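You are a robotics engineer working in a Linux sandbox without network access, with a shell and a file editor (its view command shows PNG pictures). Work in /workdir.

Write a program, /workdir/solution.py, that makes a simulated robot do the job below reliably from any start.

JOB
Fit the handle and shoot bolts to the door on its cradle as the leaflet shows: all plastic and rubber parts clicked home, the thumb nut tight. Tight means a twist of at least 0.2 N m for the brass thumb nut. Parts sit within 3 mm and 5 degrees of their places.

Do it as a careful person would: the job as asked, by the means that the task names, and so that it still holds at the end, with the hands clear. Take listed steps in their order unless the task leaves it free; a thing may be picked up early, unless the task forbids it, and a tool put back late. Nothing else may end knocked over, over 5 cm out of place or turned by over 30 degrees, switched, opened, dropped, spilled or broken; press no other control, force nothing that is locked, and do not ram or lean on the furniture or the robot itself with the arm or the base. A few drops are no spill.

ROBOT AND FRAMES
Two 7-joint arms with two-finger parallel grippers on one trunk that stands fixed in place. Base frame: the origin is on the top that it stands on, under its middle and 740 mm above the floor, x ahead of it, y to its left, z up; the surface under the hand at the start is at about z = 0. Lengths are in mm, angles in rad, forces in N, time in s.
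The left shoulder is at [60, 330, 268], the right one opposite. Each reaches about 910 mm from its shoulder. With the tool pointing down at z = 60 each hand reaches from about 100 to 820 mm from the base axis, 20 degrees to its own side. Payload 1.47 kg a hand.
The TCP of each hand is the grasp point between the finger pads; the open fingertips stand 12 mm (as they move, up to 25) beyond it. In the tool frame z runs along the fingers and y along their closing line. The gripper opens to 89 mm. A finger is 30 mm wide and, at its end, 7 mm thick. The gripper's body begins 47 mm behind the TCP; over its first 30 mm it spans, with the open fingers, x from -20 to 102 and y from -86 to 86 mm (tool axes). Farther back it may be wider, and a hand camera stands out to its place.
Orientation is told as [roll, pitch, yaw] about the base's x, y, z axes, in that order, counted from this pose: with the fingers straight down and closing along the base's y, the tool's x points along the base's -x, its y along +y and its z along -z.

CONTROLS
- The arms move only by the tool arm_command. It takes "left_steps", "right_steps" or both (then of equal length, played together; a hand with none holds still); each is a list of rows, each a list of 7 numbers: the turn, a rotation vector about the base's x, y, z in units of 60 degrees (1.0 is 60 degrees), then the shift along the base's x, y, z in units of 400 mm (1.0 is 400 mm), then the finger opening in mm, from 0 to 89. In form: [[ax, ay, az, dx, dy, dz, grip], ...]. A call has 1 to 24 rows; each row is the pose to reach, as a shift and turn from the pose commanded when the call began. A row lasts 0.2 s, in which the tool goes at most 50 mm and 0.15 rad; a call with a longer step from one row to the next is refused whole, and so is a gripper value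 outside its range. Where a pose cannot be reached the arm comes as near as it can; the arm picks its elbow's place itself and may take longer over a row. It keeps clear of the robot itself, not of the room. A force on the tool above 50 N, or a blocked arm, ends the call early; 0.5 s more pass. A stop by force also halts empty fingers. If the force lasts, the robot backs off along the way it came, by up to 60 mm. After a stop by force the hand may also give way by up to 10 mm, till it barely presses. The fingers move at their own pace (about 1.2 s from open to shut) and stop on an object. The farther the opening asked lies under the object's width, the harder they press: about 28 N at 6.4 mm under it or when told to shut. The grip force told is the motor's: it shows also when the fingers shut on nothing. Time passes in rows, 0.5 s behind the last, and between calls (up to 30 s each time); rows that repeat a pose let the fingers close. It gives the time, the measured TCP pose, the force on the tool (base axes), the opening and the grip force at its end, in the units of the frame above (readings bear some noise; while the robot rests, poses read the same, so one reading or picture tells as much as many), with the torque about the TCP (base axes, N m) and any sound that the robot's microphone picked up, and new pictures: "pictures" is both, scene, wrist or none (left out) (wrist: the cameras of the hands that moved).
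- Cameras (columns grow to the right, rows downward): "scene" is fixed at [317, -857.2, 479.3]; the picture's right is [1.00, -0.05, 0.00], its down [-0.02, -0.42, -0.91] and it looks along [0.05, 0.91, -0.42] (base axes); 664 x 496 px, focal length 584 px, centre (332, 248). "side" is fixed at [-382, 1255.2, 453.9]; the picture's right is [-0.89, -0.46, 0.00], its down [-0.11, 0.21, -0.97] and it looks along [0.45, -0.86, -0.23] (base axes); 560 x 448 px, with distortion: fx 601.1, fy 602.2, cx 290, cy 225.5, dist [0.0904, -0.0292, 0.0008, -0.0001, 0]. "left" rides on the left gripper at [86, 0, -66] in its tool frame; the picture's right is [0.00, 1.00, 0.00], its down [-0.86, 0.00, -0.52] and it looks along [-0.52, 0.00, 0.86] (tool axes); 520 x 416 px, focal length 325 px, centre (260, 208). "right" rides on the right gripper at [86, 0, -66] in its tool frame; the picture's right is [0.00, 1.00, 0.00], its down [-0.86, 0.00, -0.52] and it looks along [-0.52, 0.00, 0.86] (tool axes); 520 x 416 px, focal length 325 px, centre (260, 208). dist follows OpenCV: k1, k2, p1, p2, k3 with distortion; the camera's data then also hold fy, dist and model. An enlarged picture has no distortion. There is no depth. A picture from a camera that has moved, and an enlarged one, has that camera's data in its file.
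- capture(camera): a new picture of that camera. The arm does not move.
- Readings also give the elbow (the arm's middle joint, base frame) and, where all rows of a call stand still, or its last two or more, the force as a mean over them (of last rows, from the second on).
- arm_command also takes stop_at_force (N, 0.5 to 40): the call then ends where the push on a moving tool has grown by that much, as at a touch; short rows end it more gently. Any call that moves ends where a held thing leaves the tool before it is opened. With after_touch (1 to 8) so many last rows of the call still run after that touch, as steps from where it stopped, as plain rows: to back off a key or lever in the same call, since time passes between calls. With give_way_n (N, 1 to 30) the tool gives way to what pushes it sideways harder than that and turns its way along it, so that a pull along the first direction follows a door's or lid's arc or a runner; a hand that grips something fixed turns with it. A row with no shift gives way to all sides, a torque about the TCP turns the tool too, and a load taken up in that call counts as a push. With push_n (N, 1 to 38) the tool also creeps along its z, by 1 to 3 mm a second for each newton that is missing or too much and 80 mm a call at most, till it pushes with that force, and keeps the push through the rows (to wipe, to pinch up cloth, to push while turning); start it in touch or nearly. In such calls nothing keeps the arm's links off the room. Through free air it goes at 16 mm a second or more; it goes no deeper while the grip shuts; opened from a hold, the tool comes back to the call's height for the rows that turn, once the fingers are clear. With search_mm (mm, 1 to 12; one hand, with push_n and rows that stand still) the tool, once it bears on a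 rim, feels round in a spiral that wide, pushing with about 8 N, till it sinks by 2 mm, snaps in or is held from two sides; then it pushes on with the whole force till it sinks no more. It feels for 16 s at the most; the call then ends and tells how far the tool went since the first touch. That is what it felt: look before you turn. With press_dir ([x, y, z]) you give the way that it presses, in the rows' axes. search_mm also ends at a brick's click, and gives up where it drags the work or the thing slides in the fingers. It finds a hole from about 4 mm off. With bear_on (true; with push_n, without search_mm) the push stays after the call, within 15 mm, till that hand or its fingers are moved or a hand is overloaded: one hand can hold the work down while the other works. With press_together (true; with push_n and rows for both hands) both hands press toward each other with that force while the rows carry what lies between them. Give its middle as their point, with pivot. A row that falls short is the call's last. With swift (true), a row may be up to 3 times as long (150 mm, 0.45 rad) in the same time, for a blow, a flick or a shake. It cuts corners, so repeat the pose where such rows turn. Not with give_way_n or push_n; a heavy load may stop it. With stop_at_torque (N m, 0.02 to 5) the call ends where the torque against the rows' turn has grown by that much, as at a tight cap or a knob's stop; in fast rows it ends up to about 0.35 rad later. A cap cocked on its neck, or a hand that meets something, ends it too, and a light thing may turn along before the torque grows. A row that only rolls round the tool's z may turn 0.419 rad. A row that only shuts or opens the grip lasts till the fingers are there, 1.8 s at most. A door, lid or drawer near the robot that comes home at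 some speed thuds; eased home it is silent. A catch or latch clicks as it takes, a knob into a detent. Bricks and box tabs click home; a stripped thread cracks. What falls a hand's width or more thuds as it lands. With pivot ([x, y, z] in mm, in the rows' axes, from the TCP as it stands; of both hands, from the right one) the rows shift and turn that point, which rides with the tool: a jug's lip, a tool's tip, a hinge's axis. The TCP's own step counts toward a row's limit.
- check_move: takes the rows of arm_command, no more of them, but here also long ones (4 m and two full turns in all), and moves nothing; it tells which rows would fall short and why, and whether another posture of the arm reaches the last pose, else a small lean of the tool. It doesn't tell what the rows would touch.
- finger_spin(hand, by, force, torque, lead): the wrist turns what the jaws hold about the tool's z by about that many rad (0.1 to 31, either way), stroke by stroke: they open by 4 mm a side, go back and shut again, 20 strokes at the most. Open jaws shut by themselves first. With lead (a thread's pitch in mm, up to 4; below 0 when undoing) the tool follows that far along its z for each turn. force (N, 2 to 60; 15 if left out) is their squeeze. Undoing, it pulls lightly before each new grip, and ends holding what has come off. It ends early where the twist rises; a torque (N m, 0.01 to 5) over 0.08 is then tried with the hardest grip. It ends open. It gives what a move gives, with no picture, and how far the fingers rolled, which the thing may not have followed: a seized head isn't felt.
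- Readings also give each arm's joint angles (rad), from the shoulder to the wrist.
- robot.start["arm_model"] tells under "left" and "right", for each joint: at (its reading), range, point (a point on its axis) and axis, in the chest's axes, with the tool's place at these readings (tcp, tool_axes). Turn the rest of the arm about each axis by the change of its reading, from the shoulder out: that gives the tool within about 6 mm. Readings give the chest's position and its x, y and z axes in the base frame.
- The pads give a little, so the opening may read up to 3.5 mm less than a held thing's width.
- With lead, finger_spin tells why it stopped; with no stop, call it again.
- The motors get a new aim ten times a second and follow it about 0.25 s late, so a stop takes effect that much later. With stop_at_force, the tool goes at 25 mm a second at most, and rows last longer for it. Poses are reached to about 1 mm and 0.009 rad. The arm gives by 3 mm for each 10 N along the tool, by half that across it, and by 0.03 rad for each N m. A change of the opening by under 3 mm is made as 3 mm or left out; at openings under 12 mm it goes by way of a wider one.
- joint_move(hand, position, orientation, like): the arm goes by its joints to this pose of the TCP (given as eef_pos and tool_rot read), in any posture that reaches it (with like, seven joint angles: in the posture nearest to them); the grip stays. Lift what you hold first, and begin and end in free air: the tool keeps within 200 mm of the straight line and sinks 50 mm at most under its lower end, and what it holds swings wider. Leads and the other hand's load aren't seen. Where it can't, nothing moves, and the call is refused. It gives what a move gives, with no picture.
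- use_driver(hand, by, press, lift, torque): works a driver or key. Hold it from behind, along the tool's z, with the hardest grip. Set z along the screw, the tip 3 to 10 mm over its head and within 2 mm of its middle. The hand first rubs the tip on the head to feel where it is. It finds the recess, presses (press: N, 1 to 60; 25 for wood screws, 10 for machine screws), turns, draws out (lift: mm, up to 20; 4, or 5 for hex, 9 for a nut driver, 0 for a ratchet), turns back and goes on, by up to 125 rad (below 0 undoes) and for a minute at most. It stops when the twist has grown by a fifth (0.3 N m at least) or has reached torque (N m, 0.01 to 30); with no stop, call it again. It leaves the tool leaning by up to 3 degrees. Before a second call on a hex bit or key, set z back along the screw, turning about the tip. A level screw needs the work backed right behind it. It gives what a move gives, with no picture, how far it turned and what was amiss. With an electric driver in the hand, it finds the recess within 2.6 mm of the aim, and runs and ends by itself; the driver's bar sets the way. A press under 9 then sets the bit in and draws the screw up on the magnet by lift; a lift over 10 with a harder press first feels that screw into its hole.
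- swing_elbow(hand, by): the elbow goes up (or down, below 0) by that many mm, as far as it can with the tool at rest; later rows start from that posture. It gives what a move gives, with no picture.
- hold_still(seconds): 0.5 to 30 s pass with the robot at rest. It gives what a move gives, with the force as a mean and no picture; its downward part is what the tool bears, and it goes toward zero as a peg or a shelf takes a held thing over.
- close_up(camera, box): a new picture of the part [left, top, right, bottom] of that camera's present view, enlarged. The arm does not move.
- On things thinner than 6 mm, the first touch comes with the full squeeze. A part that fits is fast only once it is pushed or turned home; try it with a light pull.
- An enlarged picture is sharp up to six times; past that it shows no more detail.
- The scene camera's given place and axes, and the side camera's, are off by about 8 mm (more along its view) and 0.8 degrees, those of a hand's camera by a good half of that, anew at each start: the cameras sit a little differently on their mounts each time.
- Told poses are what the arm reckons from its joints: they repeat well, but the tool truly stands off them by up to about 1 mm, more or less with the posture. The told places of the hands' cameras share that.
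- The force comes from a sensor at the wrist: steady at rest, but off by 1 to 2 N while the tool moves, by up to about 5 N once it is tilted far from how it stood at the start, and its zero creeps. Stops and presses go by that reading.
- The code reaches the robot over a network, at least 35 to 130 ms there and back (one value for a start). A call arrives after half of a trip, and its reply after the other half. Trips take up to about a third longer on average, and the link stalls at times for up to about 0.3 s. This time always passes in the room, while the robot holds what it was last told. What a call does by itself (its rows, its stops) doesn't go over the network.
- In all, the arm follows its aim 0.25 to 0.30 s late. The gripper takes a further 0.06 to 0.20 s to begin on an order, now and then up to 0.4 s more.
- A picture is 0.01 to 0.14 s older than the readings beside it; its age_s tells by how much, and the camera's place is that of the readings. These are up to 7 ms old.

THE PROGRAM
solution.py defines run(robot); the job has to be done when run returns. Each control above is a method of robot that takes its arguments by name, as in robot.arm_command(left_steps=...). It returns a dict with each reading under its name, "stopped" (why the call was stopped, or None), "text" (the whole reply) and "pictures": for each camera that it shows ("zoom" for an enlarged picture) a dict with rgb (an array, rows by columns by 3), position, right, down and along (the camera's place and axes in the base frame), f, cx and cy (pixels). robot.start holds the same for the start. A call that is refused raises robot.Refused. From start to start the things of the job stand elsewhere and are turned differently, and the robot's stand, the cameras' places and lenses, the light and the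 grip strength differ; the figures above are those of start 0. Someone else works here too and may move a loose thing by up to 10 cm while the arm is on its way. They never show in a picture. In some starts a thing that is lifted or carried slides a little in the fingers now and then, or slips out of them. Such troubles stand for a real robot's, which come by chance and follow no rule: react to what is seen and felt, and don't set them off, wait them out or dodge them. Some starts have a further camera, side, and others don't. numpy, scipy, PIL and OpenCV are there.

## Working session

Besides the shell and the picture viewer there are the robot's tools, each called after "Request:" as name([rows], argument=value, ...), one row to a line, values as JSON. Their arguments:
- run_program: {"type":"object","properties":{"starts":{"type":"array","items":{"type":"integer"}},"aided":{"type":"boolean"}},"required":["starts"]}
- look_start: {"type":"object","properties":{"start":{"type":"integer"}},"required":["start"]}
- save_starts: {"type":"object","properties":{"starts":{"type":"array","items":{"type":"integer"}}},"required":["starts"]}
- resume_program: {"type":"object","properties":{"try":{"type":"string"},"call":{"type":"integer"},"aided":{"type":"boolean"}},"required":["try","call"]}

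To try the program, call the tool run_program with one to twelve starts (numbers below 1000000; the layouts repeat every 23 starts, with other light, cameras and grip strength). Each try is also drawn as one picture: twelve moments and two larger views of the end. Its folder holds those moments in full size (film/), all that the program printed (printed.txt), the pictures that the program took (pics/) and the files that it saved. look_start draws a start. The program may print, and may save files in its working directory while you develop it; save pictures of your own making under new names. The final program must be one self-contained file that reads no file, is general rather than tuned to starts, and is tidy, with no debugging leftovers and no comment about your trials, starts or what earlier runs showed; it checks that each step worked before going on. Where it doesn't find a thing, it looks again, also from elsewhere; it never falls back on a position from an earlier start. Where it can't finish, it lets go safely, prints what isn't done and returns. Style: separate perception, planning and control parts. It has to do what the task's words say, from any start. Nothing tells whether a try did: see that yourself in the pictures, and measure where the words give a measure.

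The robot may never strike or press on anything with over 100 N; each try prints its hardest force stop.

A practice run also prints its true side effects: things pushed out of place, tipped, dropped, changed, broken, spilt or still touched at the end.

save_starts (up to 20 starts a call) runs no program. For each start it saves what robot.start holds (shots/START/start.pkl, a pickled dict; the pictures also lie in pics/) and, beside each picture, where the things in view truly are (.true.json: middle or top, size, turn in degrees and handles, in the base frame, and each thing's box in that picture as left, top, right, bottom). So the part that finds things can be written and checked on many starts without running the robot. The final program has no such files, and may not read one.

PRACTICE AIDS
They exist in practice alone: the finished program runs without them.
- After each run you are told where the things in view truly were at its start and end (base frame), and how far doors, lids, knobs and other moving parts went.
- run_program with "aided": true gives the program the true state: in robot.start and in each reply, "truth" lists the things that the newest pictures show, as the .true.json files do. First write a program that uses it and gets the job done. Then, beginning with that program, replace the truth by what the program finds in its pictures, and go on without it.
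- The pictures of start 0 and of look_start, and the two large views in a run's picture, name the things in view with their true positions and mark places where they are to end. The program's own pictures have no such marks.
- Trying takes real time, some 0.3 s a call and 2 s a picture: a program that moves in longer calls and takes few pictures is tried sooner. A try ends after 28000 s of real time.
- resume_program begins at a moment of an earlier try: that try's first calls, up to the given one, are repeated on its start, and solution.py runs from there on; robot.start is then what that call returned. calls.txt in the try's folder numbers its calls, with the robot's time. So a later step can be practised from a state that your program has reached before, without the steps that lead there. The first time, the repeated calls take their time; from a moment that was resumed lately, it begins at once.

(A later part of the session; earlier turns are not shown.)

```bash
cd /workdir; ls tries 2>/dev/null | tail -5; ls -d */ 
```

```text
dev/
pics/
runs/
shots/
src/
start0/
```

```bash
cd /workdir && cat src/35_bench.py
```

```text
FLAT = (0.001, 0.001, 0.05, 6, 6, 0.5)
RESTING = (0.015, 0.015, 0.2, 3, 3, 0.2)
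FREE = (0.3, 0.3, 0.3, 4, 4, 4)
SQUARE = (-0.05, 0, 0.05)


def tones(colours):
    """Redness, yellowness and lightness, on scales that don't depend on the exposure."""
    red, green, blue = np.moveaxis(np.log(colours + 5.0), -1, 0)
    return np.stack([red - green, green - blue, np.log(colours.mean(axis=-1) + 5)], axis=-1)


def outline_share(kind, T, view, others=None):
    """The share of a part's outline along which a view shows its colour inside and another outside."""
    points, tangents = edges_in_sight(kind.shape, T, view, others)
    step = unit(np.cross(tangents, points - view.eye)) * max(1.0, 2.3 * view.pixel_size(T[:3, 3]))
    body = kind.shape.solids.placed(T)
    ahead, behind = (body.hide(2 * (points + k * step) - view.eye, view.eye) for k in (1, -1))
    rim = ahead != behind
    if rim.sum() < 6:
        return 0.0
    inward = np.where(ahead[rim, None], step[rim], -step[rim])
    inside, outside = (tones(view.colours(points[rim] + k * inward)) for k in (1, -1))
    distinct = np.linalg.norm(inside - outside, axis=1) > 0.13
    inside[:, 2] -= outside[:, 2]
    return float(np.mean(distinct & np.all((inside > kind.colour.low) & (inside < kind.colour.high), axis=1)))


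def blobs(kind, view, count):
    """Pixels where something of a part's size and colour stands out from its ground, the clearest first."""
    cell = kind.radius / 6
    small, free = view.shrunk(min(view.pixel_size(view.on_level(view.size / 2, 10)[0]) / cell, 1.0))
    ground = cv2.medianBlur(np.clip(small, 0, 255).astype(np.uint8), 25)
    tone = tones(cv2.GaussianBlur(small, (0, 0), 1.6))
    tone[..., 2] -= tones(ground)[..., 2]
    fits = np.all((tone > np.subtract(kind.colour.low, 0.08)) & (tone < np.add(kind.colour.high, 0.08)), axis=2)
    tone[..., :2] -= tones(ground)[..., :2]
    response = np.maximum(tone @ kind.colour.contrast, 0).astype(np.float32) * fits
    response = (cv2.GaussianBlur(response, (0, 0), 2.0) - cv2.GaussianBlur(response, (0, 0), 6.0)) * free
    rows, columns = np.nonzero((response > 0.07) & (response == cv2.dilate(response, np.ones((9, 9)))))
    order = np.argsort(-response[rows, columns])[:count]
    return (np.c_[columns, rows][order] + 0.5) * view.size / small.shape[1::-1] - 0.5


def best_fit(shape, poses, views, slack, reaches, others=None):
    fits = [fit(shape, T, views, slack, reaches, others) for T in poses]
    return max(fits, key=lambda f: f.score * f.seen / (f.seen + 25), default=Fit(np.eye(4), 0.0, 0))


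def with_ends_matched(bolt, views, slack, others):
    """A shoot bolt's fit, slid along its length or turned end for end till the views show its eye and its tip."""
    poses = [bolt.pose @ end @ at(x) for end in (at(), at(2 * BOLT.middle[0], yaw=PI)) for x in range(-16, 17, 4)]
    ends = best_fit(BOLT_ENDS, poses, views, (0.002, 0.002, 0.002, 1.5, 1.5, 0.5), (2.5, 1.2, 0.5), others)
    found = fit(BOLT.shape, ends.pose, views, slack, (1.2, 0.5), others)
    return found._replace(score=(found.score + ends.score) / 2)


def clip_marks(T, view):
    """How clearly a view shows a clip's dark groove and its hole where a pose has them."""
    def lightness(points):
        return np.log(view.colours(apply(T, points)).mean(axis=(0, 2)) + 5)

    sight, groove, hole = unit(apply(inverse(T), view.eye)), 0.0, 0.0
    ring = np.array([[turn(a * Z) @ X] for a in np.arange(0, 2 * PI, 0.12)])
    facing = ring[ring[:, 0] @ sight > 0.4]
    if len(facing):
        wall = lightness(7 * facing + np.arange(7, 10, 0.1)[:, None] * Z)
        groove = (np.minimum(wall[:-8], wall[8:]) - wall[4:-4]).max()
    if sight[2] < -0.15:
        hole = lightness(ring * [[5], [1.5]]) @ (1, -1)
    return max(groove, 0) + 0.3 * max(hole, 0)


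def with_cap_matched(clip, views, slack, others):
    """The fit of a clip that lies on its side, turned end for end if its groove and its hole say so."""
    turned = clip.pose @ pose(turn(PI * X), CLIP_WALL * Z)
    if abs(turned[2, 2]) > 0.7 or sum(clip_marks(turned, view) - clip_marks(clip.pose, view) for view in views) < 0.05:
        return clip
    return clip._replace(pose=fit(CLIP.shape, turned, views, slack, (1.2, 0.5), others).pose)


def likeliest(kind, poses, views, slack, reaches, others):
    """Of the fits of a part that begin at some poses, the one that edges, colour and room bear out best."""
    def weight(found):
        share = np.mean([outline_share(kind, found.pose, view, others) for view in views])
        points = apply(found.pose, kind.shape.points)
        sunk = np.mean((others.clearance(points) < -1.5) | (points[:, 2] < -3.5))
        shown = found.seen / (found.seen + 2 * kind.radius * len(views))
        return found.score * (0.6 + share) * shown * max(1 - 5 * sunk, 0.6)

    fits = [fit(kind.shape, T, views, slack, reaches, others) for T in poses]
    if kind is BOLT:
        fits = [with_ends_matched(found, views, slack, others) for found in sorted(fits, key=weight)[-4:]]
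    best = max(fits, key=weight)
    return with_cap_matched(best, views, slack, others) if kind is CLIP else best


def find_flat(shape, views, centre, half_x, half_y, yaws, others=None, cell=3.0):
    """Looks in a region of the bench for a thing that stands flat."""
    poses = []
    for view in views:
        shifts = grid((0, 0, 0), half_x, half_y, cell)
        shifts = shifts[view.covers(shifts + centre, -100)]
        if len(shifts):
            poses += search(shape, [at(*centre, yaw) for yaw in yaws], view, shifts, cell, 2)
    return best_fit(shape, poses, views, FLAT, (2 * cell, cell, 1.5, 0.8), others)


def find_door(view, centre, half_x, half_y):
    """Looks for the door around a point, allowing for a camera that sits off its told place."""
    guesses = [at(*centre, yaw) for yaw in np.arange(-4, 5) * 0.05]
    poses = search(DOOR, guesses, view, grid((0, 0, 0), half_x, half_y, 4.0), 4.0, 2)
    return best_fit(DOOR, poses, [view], (0.03, 0.03, 0.05, 8, 8, 15), (8, 5, 3, 1.5, 0.8))


def find_fallen_door(views, centre, others):
    """Looks around a point for the door, lying at any slant on the bench or the cradle."""
    guesses, corners = [], DOOR.solids.corners
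    for yaw, roll, pitch in itertools.product(np.arange(-4, 5) * 0.06, np.arange(-4, 5) * 0.25, np.arange(-2, 3) * 0.1):
        R = turn(yaw * Z) @ turn(pitch * X) @ turn(roll * Y)
        guesses += [pose(R, (*centre[:2], foot - (corners @ R[2]).min())) for foot in (0, 20, 40, 60)]
    poses = [T for view in views[-2:] for T in search(DOOR, guesses, view, grid((0, 0, 0), 96, 72, 6.0), 6.0, 6)]
    return best_fit(DOOR, poses, views, (0.2, 0.2, 0.1, 10, 10, 20), (12, 8, 5, 3, 1.5, 0.8), others)


def door_misfit(T, seat):
    """How far any point of the door is from its place, along any axis."""
    return np.abs(apply(T, DOOR.points) - apply(seat, DOOR.points)).max()


def door_is_seated(T, seat):
    """Whether the door lies flat between the cradle's tabs. On one of them, an end of it would stand high."""
    return door_misfit(T, seat) < 7 and (apply(T, DOOR.points) - apply(seat, DOOR.points))[:, 2].max() < 4


def guesses_at(kind, rests, view, pixel, ground):
    """Poses of a part whose middle shows at a pixel, for each way to lie on the ground."""
    step = min(0.26, 5 / kind.radius)
    placed = [(T, view.on_level(pixel, ground + apply(T, kind.middle)[2])[0]) for T in rests]
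    return [shifted(spun, (x, y, ground)) for T, (x, y, _) in placed for spun in kind.spun(T, step)]


def merit(kind, T, views, others):
    """How well the views that show a place bear out a part there, by its edges and by its colour."""
    marks, others = [(0.0, 1e-3)], others.near(apply(T, kind.middle), kind.radius + 100)
    for view in views:
        if view.covers(apply(T, kind.middle)):
            poses = search(kind.shape, [T], view, grid((0, 0, 0), 7, 7, 1.0), 1.0, 1)
            found = best_fit(kind.shape, poses, [view], RESTING, (1.5,), others)
            share = outline_share(kind, found.pose, view, others)
            marks.append((found.score * share * min(found.seen / 70, 1), found.seen))
    marks, weights = np.transpose(marks)
    return float(np.average(marks, weights=weights))


def pose_from_one(kind, hint, view, others):
    """The pose of a part that lies in a usual way near a hinted pose, from a close view."""
    cell, poses = max(kind.radius / 40, 0.7), [hint]
    pixel, shifts = view.project(apply(hint, kind.middle)), grid((0, 0, 0), 18 * cell, 18 * cell, cell)
    levels, counts = np.unique(others.level_under(apply(hint, kind.shape.points) + 8 * Z).round(), return_counts=True)
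    for ground in levels[np.argsort(-counts)[:3]]:
        poses += search(kind.shape, guesses_at(kind, kind.rests, view, pixel, ground), view, shifts, cell, 3)
    return likeliest(kind, poses, [view], RESTING, (3, 1.5, 0.8, 0.4), others)


def pose_from_two(kind, hints, views, others):
    """The pose of a part that lies in any way near the first of some hinted poses, from two close views."""
    point, cell = apply(hints[0], kind.middle), max(kind.radius / 30, 0.7)
    tilts = np.radians({BOLT: (0, 6, 12, 20), WASHER: (0, 15, 30, 45)}.get(kind, np.arange(0, 181, 22.5)))
    rests = [kind.lying(tilt, azimuth) for tilt in tilts for azimuth in (
        np.arange(0, 2 * PI / kind.folds, 0.45 / max(np.sin(tilt), 0.05)) if kind.folds else [PI / 2])]
    guesses = [shifted(T, point - apply(T, kind.middle))
               for rest in rests for T in kind.spun(rest, min(0.26, 7 / kind.radius))]
    poses = list(hints)
    for first, second in (views, views[::-1]):
        ray = unit(point - first.eye)
        along = (np.arange(-25, 26)[:, None, None] * cell * ray + grid((0, 0, 0), cell, cell, cell)).reshape(-1, 3)
        for T in search(kind.shape, guesses, first, grid((0, 0, 0), 12 * cell, 12 * cell, cell), cell, 6):
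            poses += search(kind.shape, [T], second, along, cell, 1)
    return likeliest(kind, poses, views, FREE, (4 * cell, 2.5 * cell, 1.5 * cell, 0.5), others)


def pose_in_hand(kind, T, tool, view):
    """The pose of a held part that was gripped at T, but may have slid between the fingers.

    One view hardly tells how far off the part is, so a slide is taken to go down and out of the fingers.
    """
    closing, ray = tool[:3, 1], T[:3, 3] - view.eye
    ray = unit(ray - (ray @ closing) * closing)
    pads = pose(np.c_[np.cross(closing, ray), closing, ray], apply(tool, (0, 0, 18)))
    fall = unit(tool[:3, 2] - Z) @ pads[:3, :3]

    def slide(distance_seen):
        """The shift, in the axes of the pads, that shows as so long across the view."""
        beyond = max(distance_seen * np.sign(fall[0]) - 1.3, 0)
        return np.array([distance_seen, 0, beyond * fall[2] / max(abs(fall[0]), 0.5)])

    def settle(guess, turning):
        found = fit(kind.shape, guess, [view], (0.015, turning, 0.015, 1.5, 1, 1.2), (2.5, 1.2, 0.5),
                    frame=pose(pads[:3, :3], (guess @ inverse(T) @ pads)[:3, 3]))
        shift = (inverse(pads) @ found.pose @ inverse(T) @ pads)[:3, 3]
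        return found._replace(pose=shifted(found.pose, (slide(shift[0])[2] - shift[2]) * ray))

    def weight(found):
        way = distance(found.pose @ inverse(T) @ pads, pads)
        share = outline_share(kind, found.pose, view)
        return found.score * np.sqrt(found.seen) * (0.6 + share) / (1 + (way / 25) ** 2)

    firm = settle(T, 0.008)
    if firm.score > 0.55 and kind.misfit(firm.pose, T) < 1.8:
        return firm
    guesses = [pads @ pose(turn(a * Y), aside * Y) @ inverse(pads) @ T
               for a in np.arange(-8, 9) * 0.08 for aside in (-1.2, 0, 1.2)]
    shifts = np.array([slide(way) for way in np.arange(-14, 15) * 0.7]) @ pads[:3, :3].T
    slid = max((settle(guess, 0.1) for guess in [firm.pose] + search(kind.shape, guesses, view, shifts, 0.7, 5)),
               key=weight)
    return slid if weight(slid) > 1.2 * weight(firm) else firm


def seat_as_seen(seat, anchor, views, others):
    """A seat, shifted to where the views show the thing that it belongs to."""
    def shift(found):
        return (found.pose @ inverse(anchor.pose) @ seat - seat)[:3, 3] * (1, 1, 0)

    slack = (0.002, 0.002, 0.01 if anchor.kind is None else 0.03, 1.5, 1.5, 0.3)
    fits = [fit(anchor.shape, shifted(anchor.pose, aside), views, slack, (2, 1, 0.4), others)
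            for aside in grid((0, 0, 0), 2.4, 2.4, 2.4)]
    found = max(fits, key=lambda f: f.score * f.seen / (f.seen + 25) / (1 + (np.linalg.norm(shift(f)) / 5) ** 2))
    trusted = found.score > 0.3 and found.seen > 20 and np.linalg.norm(shift(found)) < 6
    return shifted(seat, shift(found)) if trusted else seat


class Thing:
    """A shape at a pose. A part has a kind, and is loose till it is fitted."""

    def __init__(self, shape, T, kind=None, score=1.0):
        self.shape, self.pose, self.kind, self.score = shape, T, kind, score
        self.loose = kind is not None
        self.views = []  # close views that show the part where it is now
        self.failures = 0

    @property
    def middle(self):
        return apply(self.pose, self.kind.middle if self.kind else (0, 0, 0))

    @property
    def solids(self):
        return self.shape.solids.placed(self.pose)


def lies_over(thing, part):
    """Whether a part lies on the cradle or in the door, as the thing may be, or close to where the door is held."""
    return bool(np.all(np.abs(apply(inverse(thing.pose), part.middle)[:2]) < (76, 196)))


class Bench:
    """What is known of the things on the bench."""

    def __init__(self):
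        self.clear()

    def clear(self):
        self.things, self.dismissed = [], []
        self.door = self.cradle = self.board = None
        self.foreign = robot_room() + unexplored_room()

    def add(self, *arguments):
        self.things.append(Thing(*arguments))
        return self.things[-1]

    def fitted(self, kind):
        return [t for t in self.things if t.kind is kind and not t.loose]

    def sightings(self, kind):
        """The loose parts of a kind that may be there, the surest first."""
        return sorted((t for t in self.things if t.kind is kind and t.loose), key=lambda t: -t.score)

    def loose(self, kinds=KINDS):
        """The surest sightings, as many of each kind as are still to be fitted."""
        return [t for kind in kinds for t in self.sightings(kind)[:kind.count - len(self.fitted(kind))]]

    def solids(self, without=(), loose=True):
        things = [t for t in self.things if not t.loose] + (self.loose() if loose else [])
        return Solids(body for t in things if t not in without for body in t.solids.bodies) + self.foreign

    def in_work_place(self, points):
        """Which points lie on this job's stretch of the bench, clear of the things that aren't part of it."""
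        offsets = points[:, 1] - self.cradle.pose[1, 3]
        clear = self.foreign.clearance(points * (1, 1, 0) + 10 * Z) > 4
        return clear & (offsets > -610) & (offsets < 520) & (points[:, 0] > -40)

    def dismiss(self, part):
        self.things = [t for t in self.things if t is not part]
        self.dismissed.append(part)

    def _rivals(self, kind, middle):
        """The sightings that can't be true if a part of this kind has its middle there."""
        return [t for t in self.things if t.kind and (t.kind is kind or max(kind.radius, t.kind.radius) < 35)
                and np.linalg.norm(t.middle - middle) < 0.6 * min(kind.radius + t.kind.radius, 50)]

    def drop_doubles(self, part):
        doubles = [t for t in self._rivals(part.kind, part.middle) if t.loose and t.score < 0.5]
        doubles += [t for t in self.sightings(part.kind) if np.linalg.norm(t.middle - part.middle) < 8]
        self.things = [t for t in self.things if t is part or t not in doubles]

    def _on_mark(self, point):
        """Whether a label or a hole lies there that can pass for a part."""
        marks = [apply(self.cradle.pose, (59, y, 0)) for y in range(-24, 25, 12)]
        marks += [apply(self.door.pose, (SPINDLE_X, 0, 0)), apply(self.board.pose, (30, 54, 0))]
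        return any(np.linalg.norm((mark - point)[:2]) < 13 for mark in marks)

    def note(self, kind, T, views, others):
        """Takes a sighting of a part, unless something surer is known to be there."""
        middle = apply(T, kind.middle)
        usual = abs(T[2, 2] - kind.rests[0][2, 2]) < 0.2
        doubts = sum(t.kind is kind and np.linalg.norm(t.middle - middle) < 15 for t in self.dismissed)
        score = merit(kind, T, views, others) * (1.0 if usual else 0.75) * 0.5 ** (doubts + self._on_mark(middle))
        rivals = self._rivals(kind, middle)
        if score > 0.17 and all(t.loose and t.score < score for t in rivals):
            self.things = [t for t in self.things if t not in rivals]
            self.add(kind.shape, T, kind, score)

    def find_neighbours(self, views):
        """Finds the things around the cradle that are not part of the job."""
        x, y, _ = self.cradle.pose[:3, 3]
        self.foreign = robot_room() + next_bench_room().placed(at(y=y))
        for centre, half_y in (((570, y - 40, 0), 200), ((540, y + 800, 0), 250)):
            found = find_flat(LEAFLET, views, centre, 90, half_y, np.arange(-3, 4) * 0.04, cell=4.0)
            self.foreign += LEAFLET.solids.placed(found.pose if found.score > 0.3 else at(530, centre[1]))
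        found = find_flat(OTHER_KIT, views, (x + 30, y + 600, 0), 120, 170, SQUARE)
        if found.score > 0.35:
            self.foreign += other_kit_room().placed(found.pose)

    def _blob_poses(self, kind, view, fixed):
        """Poses of a small part that may explain the spots of its colour in a view."""
        raised, tried = fixed.placed(at(z=6)), 0
        for pixel in blobs(kind, view, 60):
            point = raised.first_hit(view.on_level(pixel, 6), view.eye)
            known = [t for t in self.things if t.kind and t.score > 0.55
                     and np.linalg.norm(view.project(t.middle) - pixel) * view.pixel_size(t.middle) < 11]
            if known or not self.in_work_place(point)[0] or tried >= kind.count + 7:
                continue
            tried, cell = tried + 1, max(view.pixel_size(point[0]), 0.9)
            near = fixed.near(point[0], 110)
            guesses = guesses_at(kind, kind.rests, view, pixel, near.level_under(point[0]))
            poses = search(kind.shape, guesses, view, grid((0, 0, 0), kind.radius / 2, kind.radius / 2, cell), cell, 3)
            yield best_fit(kind.shape, poses, [view], RESTING, (2.5, 1.2), near)

    def _edge_poses(self, kind, view, fixed, levels, rests):
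        """Poses of a part that match the edges anywhere in a view."""
        cell = float(np.clip(kind.radius / 10, 1.2, 3.0))
        corners = view.on_level(view.size * np.array([(0.5, 0.5), (0, 0), (1, 1)]), 0)
        half = min(np.linalg.norm(corners[1:] - corners[0], axis=1).max(), 450)
        coarse = grid(corners[0], half, half, 5 * cell)
        coarse = coarse[self.in_work_place(coarse)]
        ground = fixed.level_under(coarse + 90 * Z)
        for level in levels:
            shifts = coarse[(np.abs(ground - level) < 13) & view.covers(coarse + level * Z, 5)] - corners[0]
            shifts = (shifts[:, None] + grid((0, 0, 0), 2 * cell, 2 * cell, cell)).reshape(-1, 3)
            guesses = [shifted(T, corners[0] + level * Z)
                       for rest in rests for T in kind.spun(rest, 2 * cell / kind.radius)]
            for T in search(kind.shape, guesses, view, shifts, cell, 2 * kind.count + 2) if len(shifts) else ():
                yield fit(kind.shape, T, [view], (0.02, 0.02, 0.1, 6, 6, 0.5), (2 * cell, cell, 1.2), fixed)

    def scan(self, views, kinds, thorough=False):
        """Notes the loose parts of these kinds that the views show."""
        fixed = self.solids(loose=False)
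        for rack in [t for t in self.things if t.shape is RACK and BOLT in kinds]:
            for y in RACK_ROWS:
                poses = [rack.pose @ at(0, y, RACK_TOP, yaw) @ at(-BOLT.middle[0]) for yaw in (0, PI)]
                self.note(BOLT, best_fit(BOLT.shape, poses, views, FLAT, (5, 3, 1.5, 0.8)).pose, views, fixed)
        for kind, view in itertools.product(kinds, views):
            wanting = len([t for t in self.loose([kind]) if t.score > 0.4]) + len(self.fitted(kind)) < kind.count
            fits = [self._blob_poses(kind, view, fixed)] if kind in SMALL_KINDS else []
            if wanting and thorough:
                levels = (0, RACK_TOP, CRADLE_TOP + 20) if kind is BOLT else (0, BOARD_TOP, CRADLE_TOP + 2)
                fits.append(self._edge_poses(kind, view, fixed, levels, kind.rests))
            elif wanting and not fits:
                fits.append(self._edge_poses(kind, view, fixed, (RACK_TOP if kind is BOLT else 0,), kind.rests[:1]))
            for found in itertools.chain(*fits):
                if found.score > 0.3 and found.seen > 25:
                    self.note(kind, found.pose, views, fixed)
```

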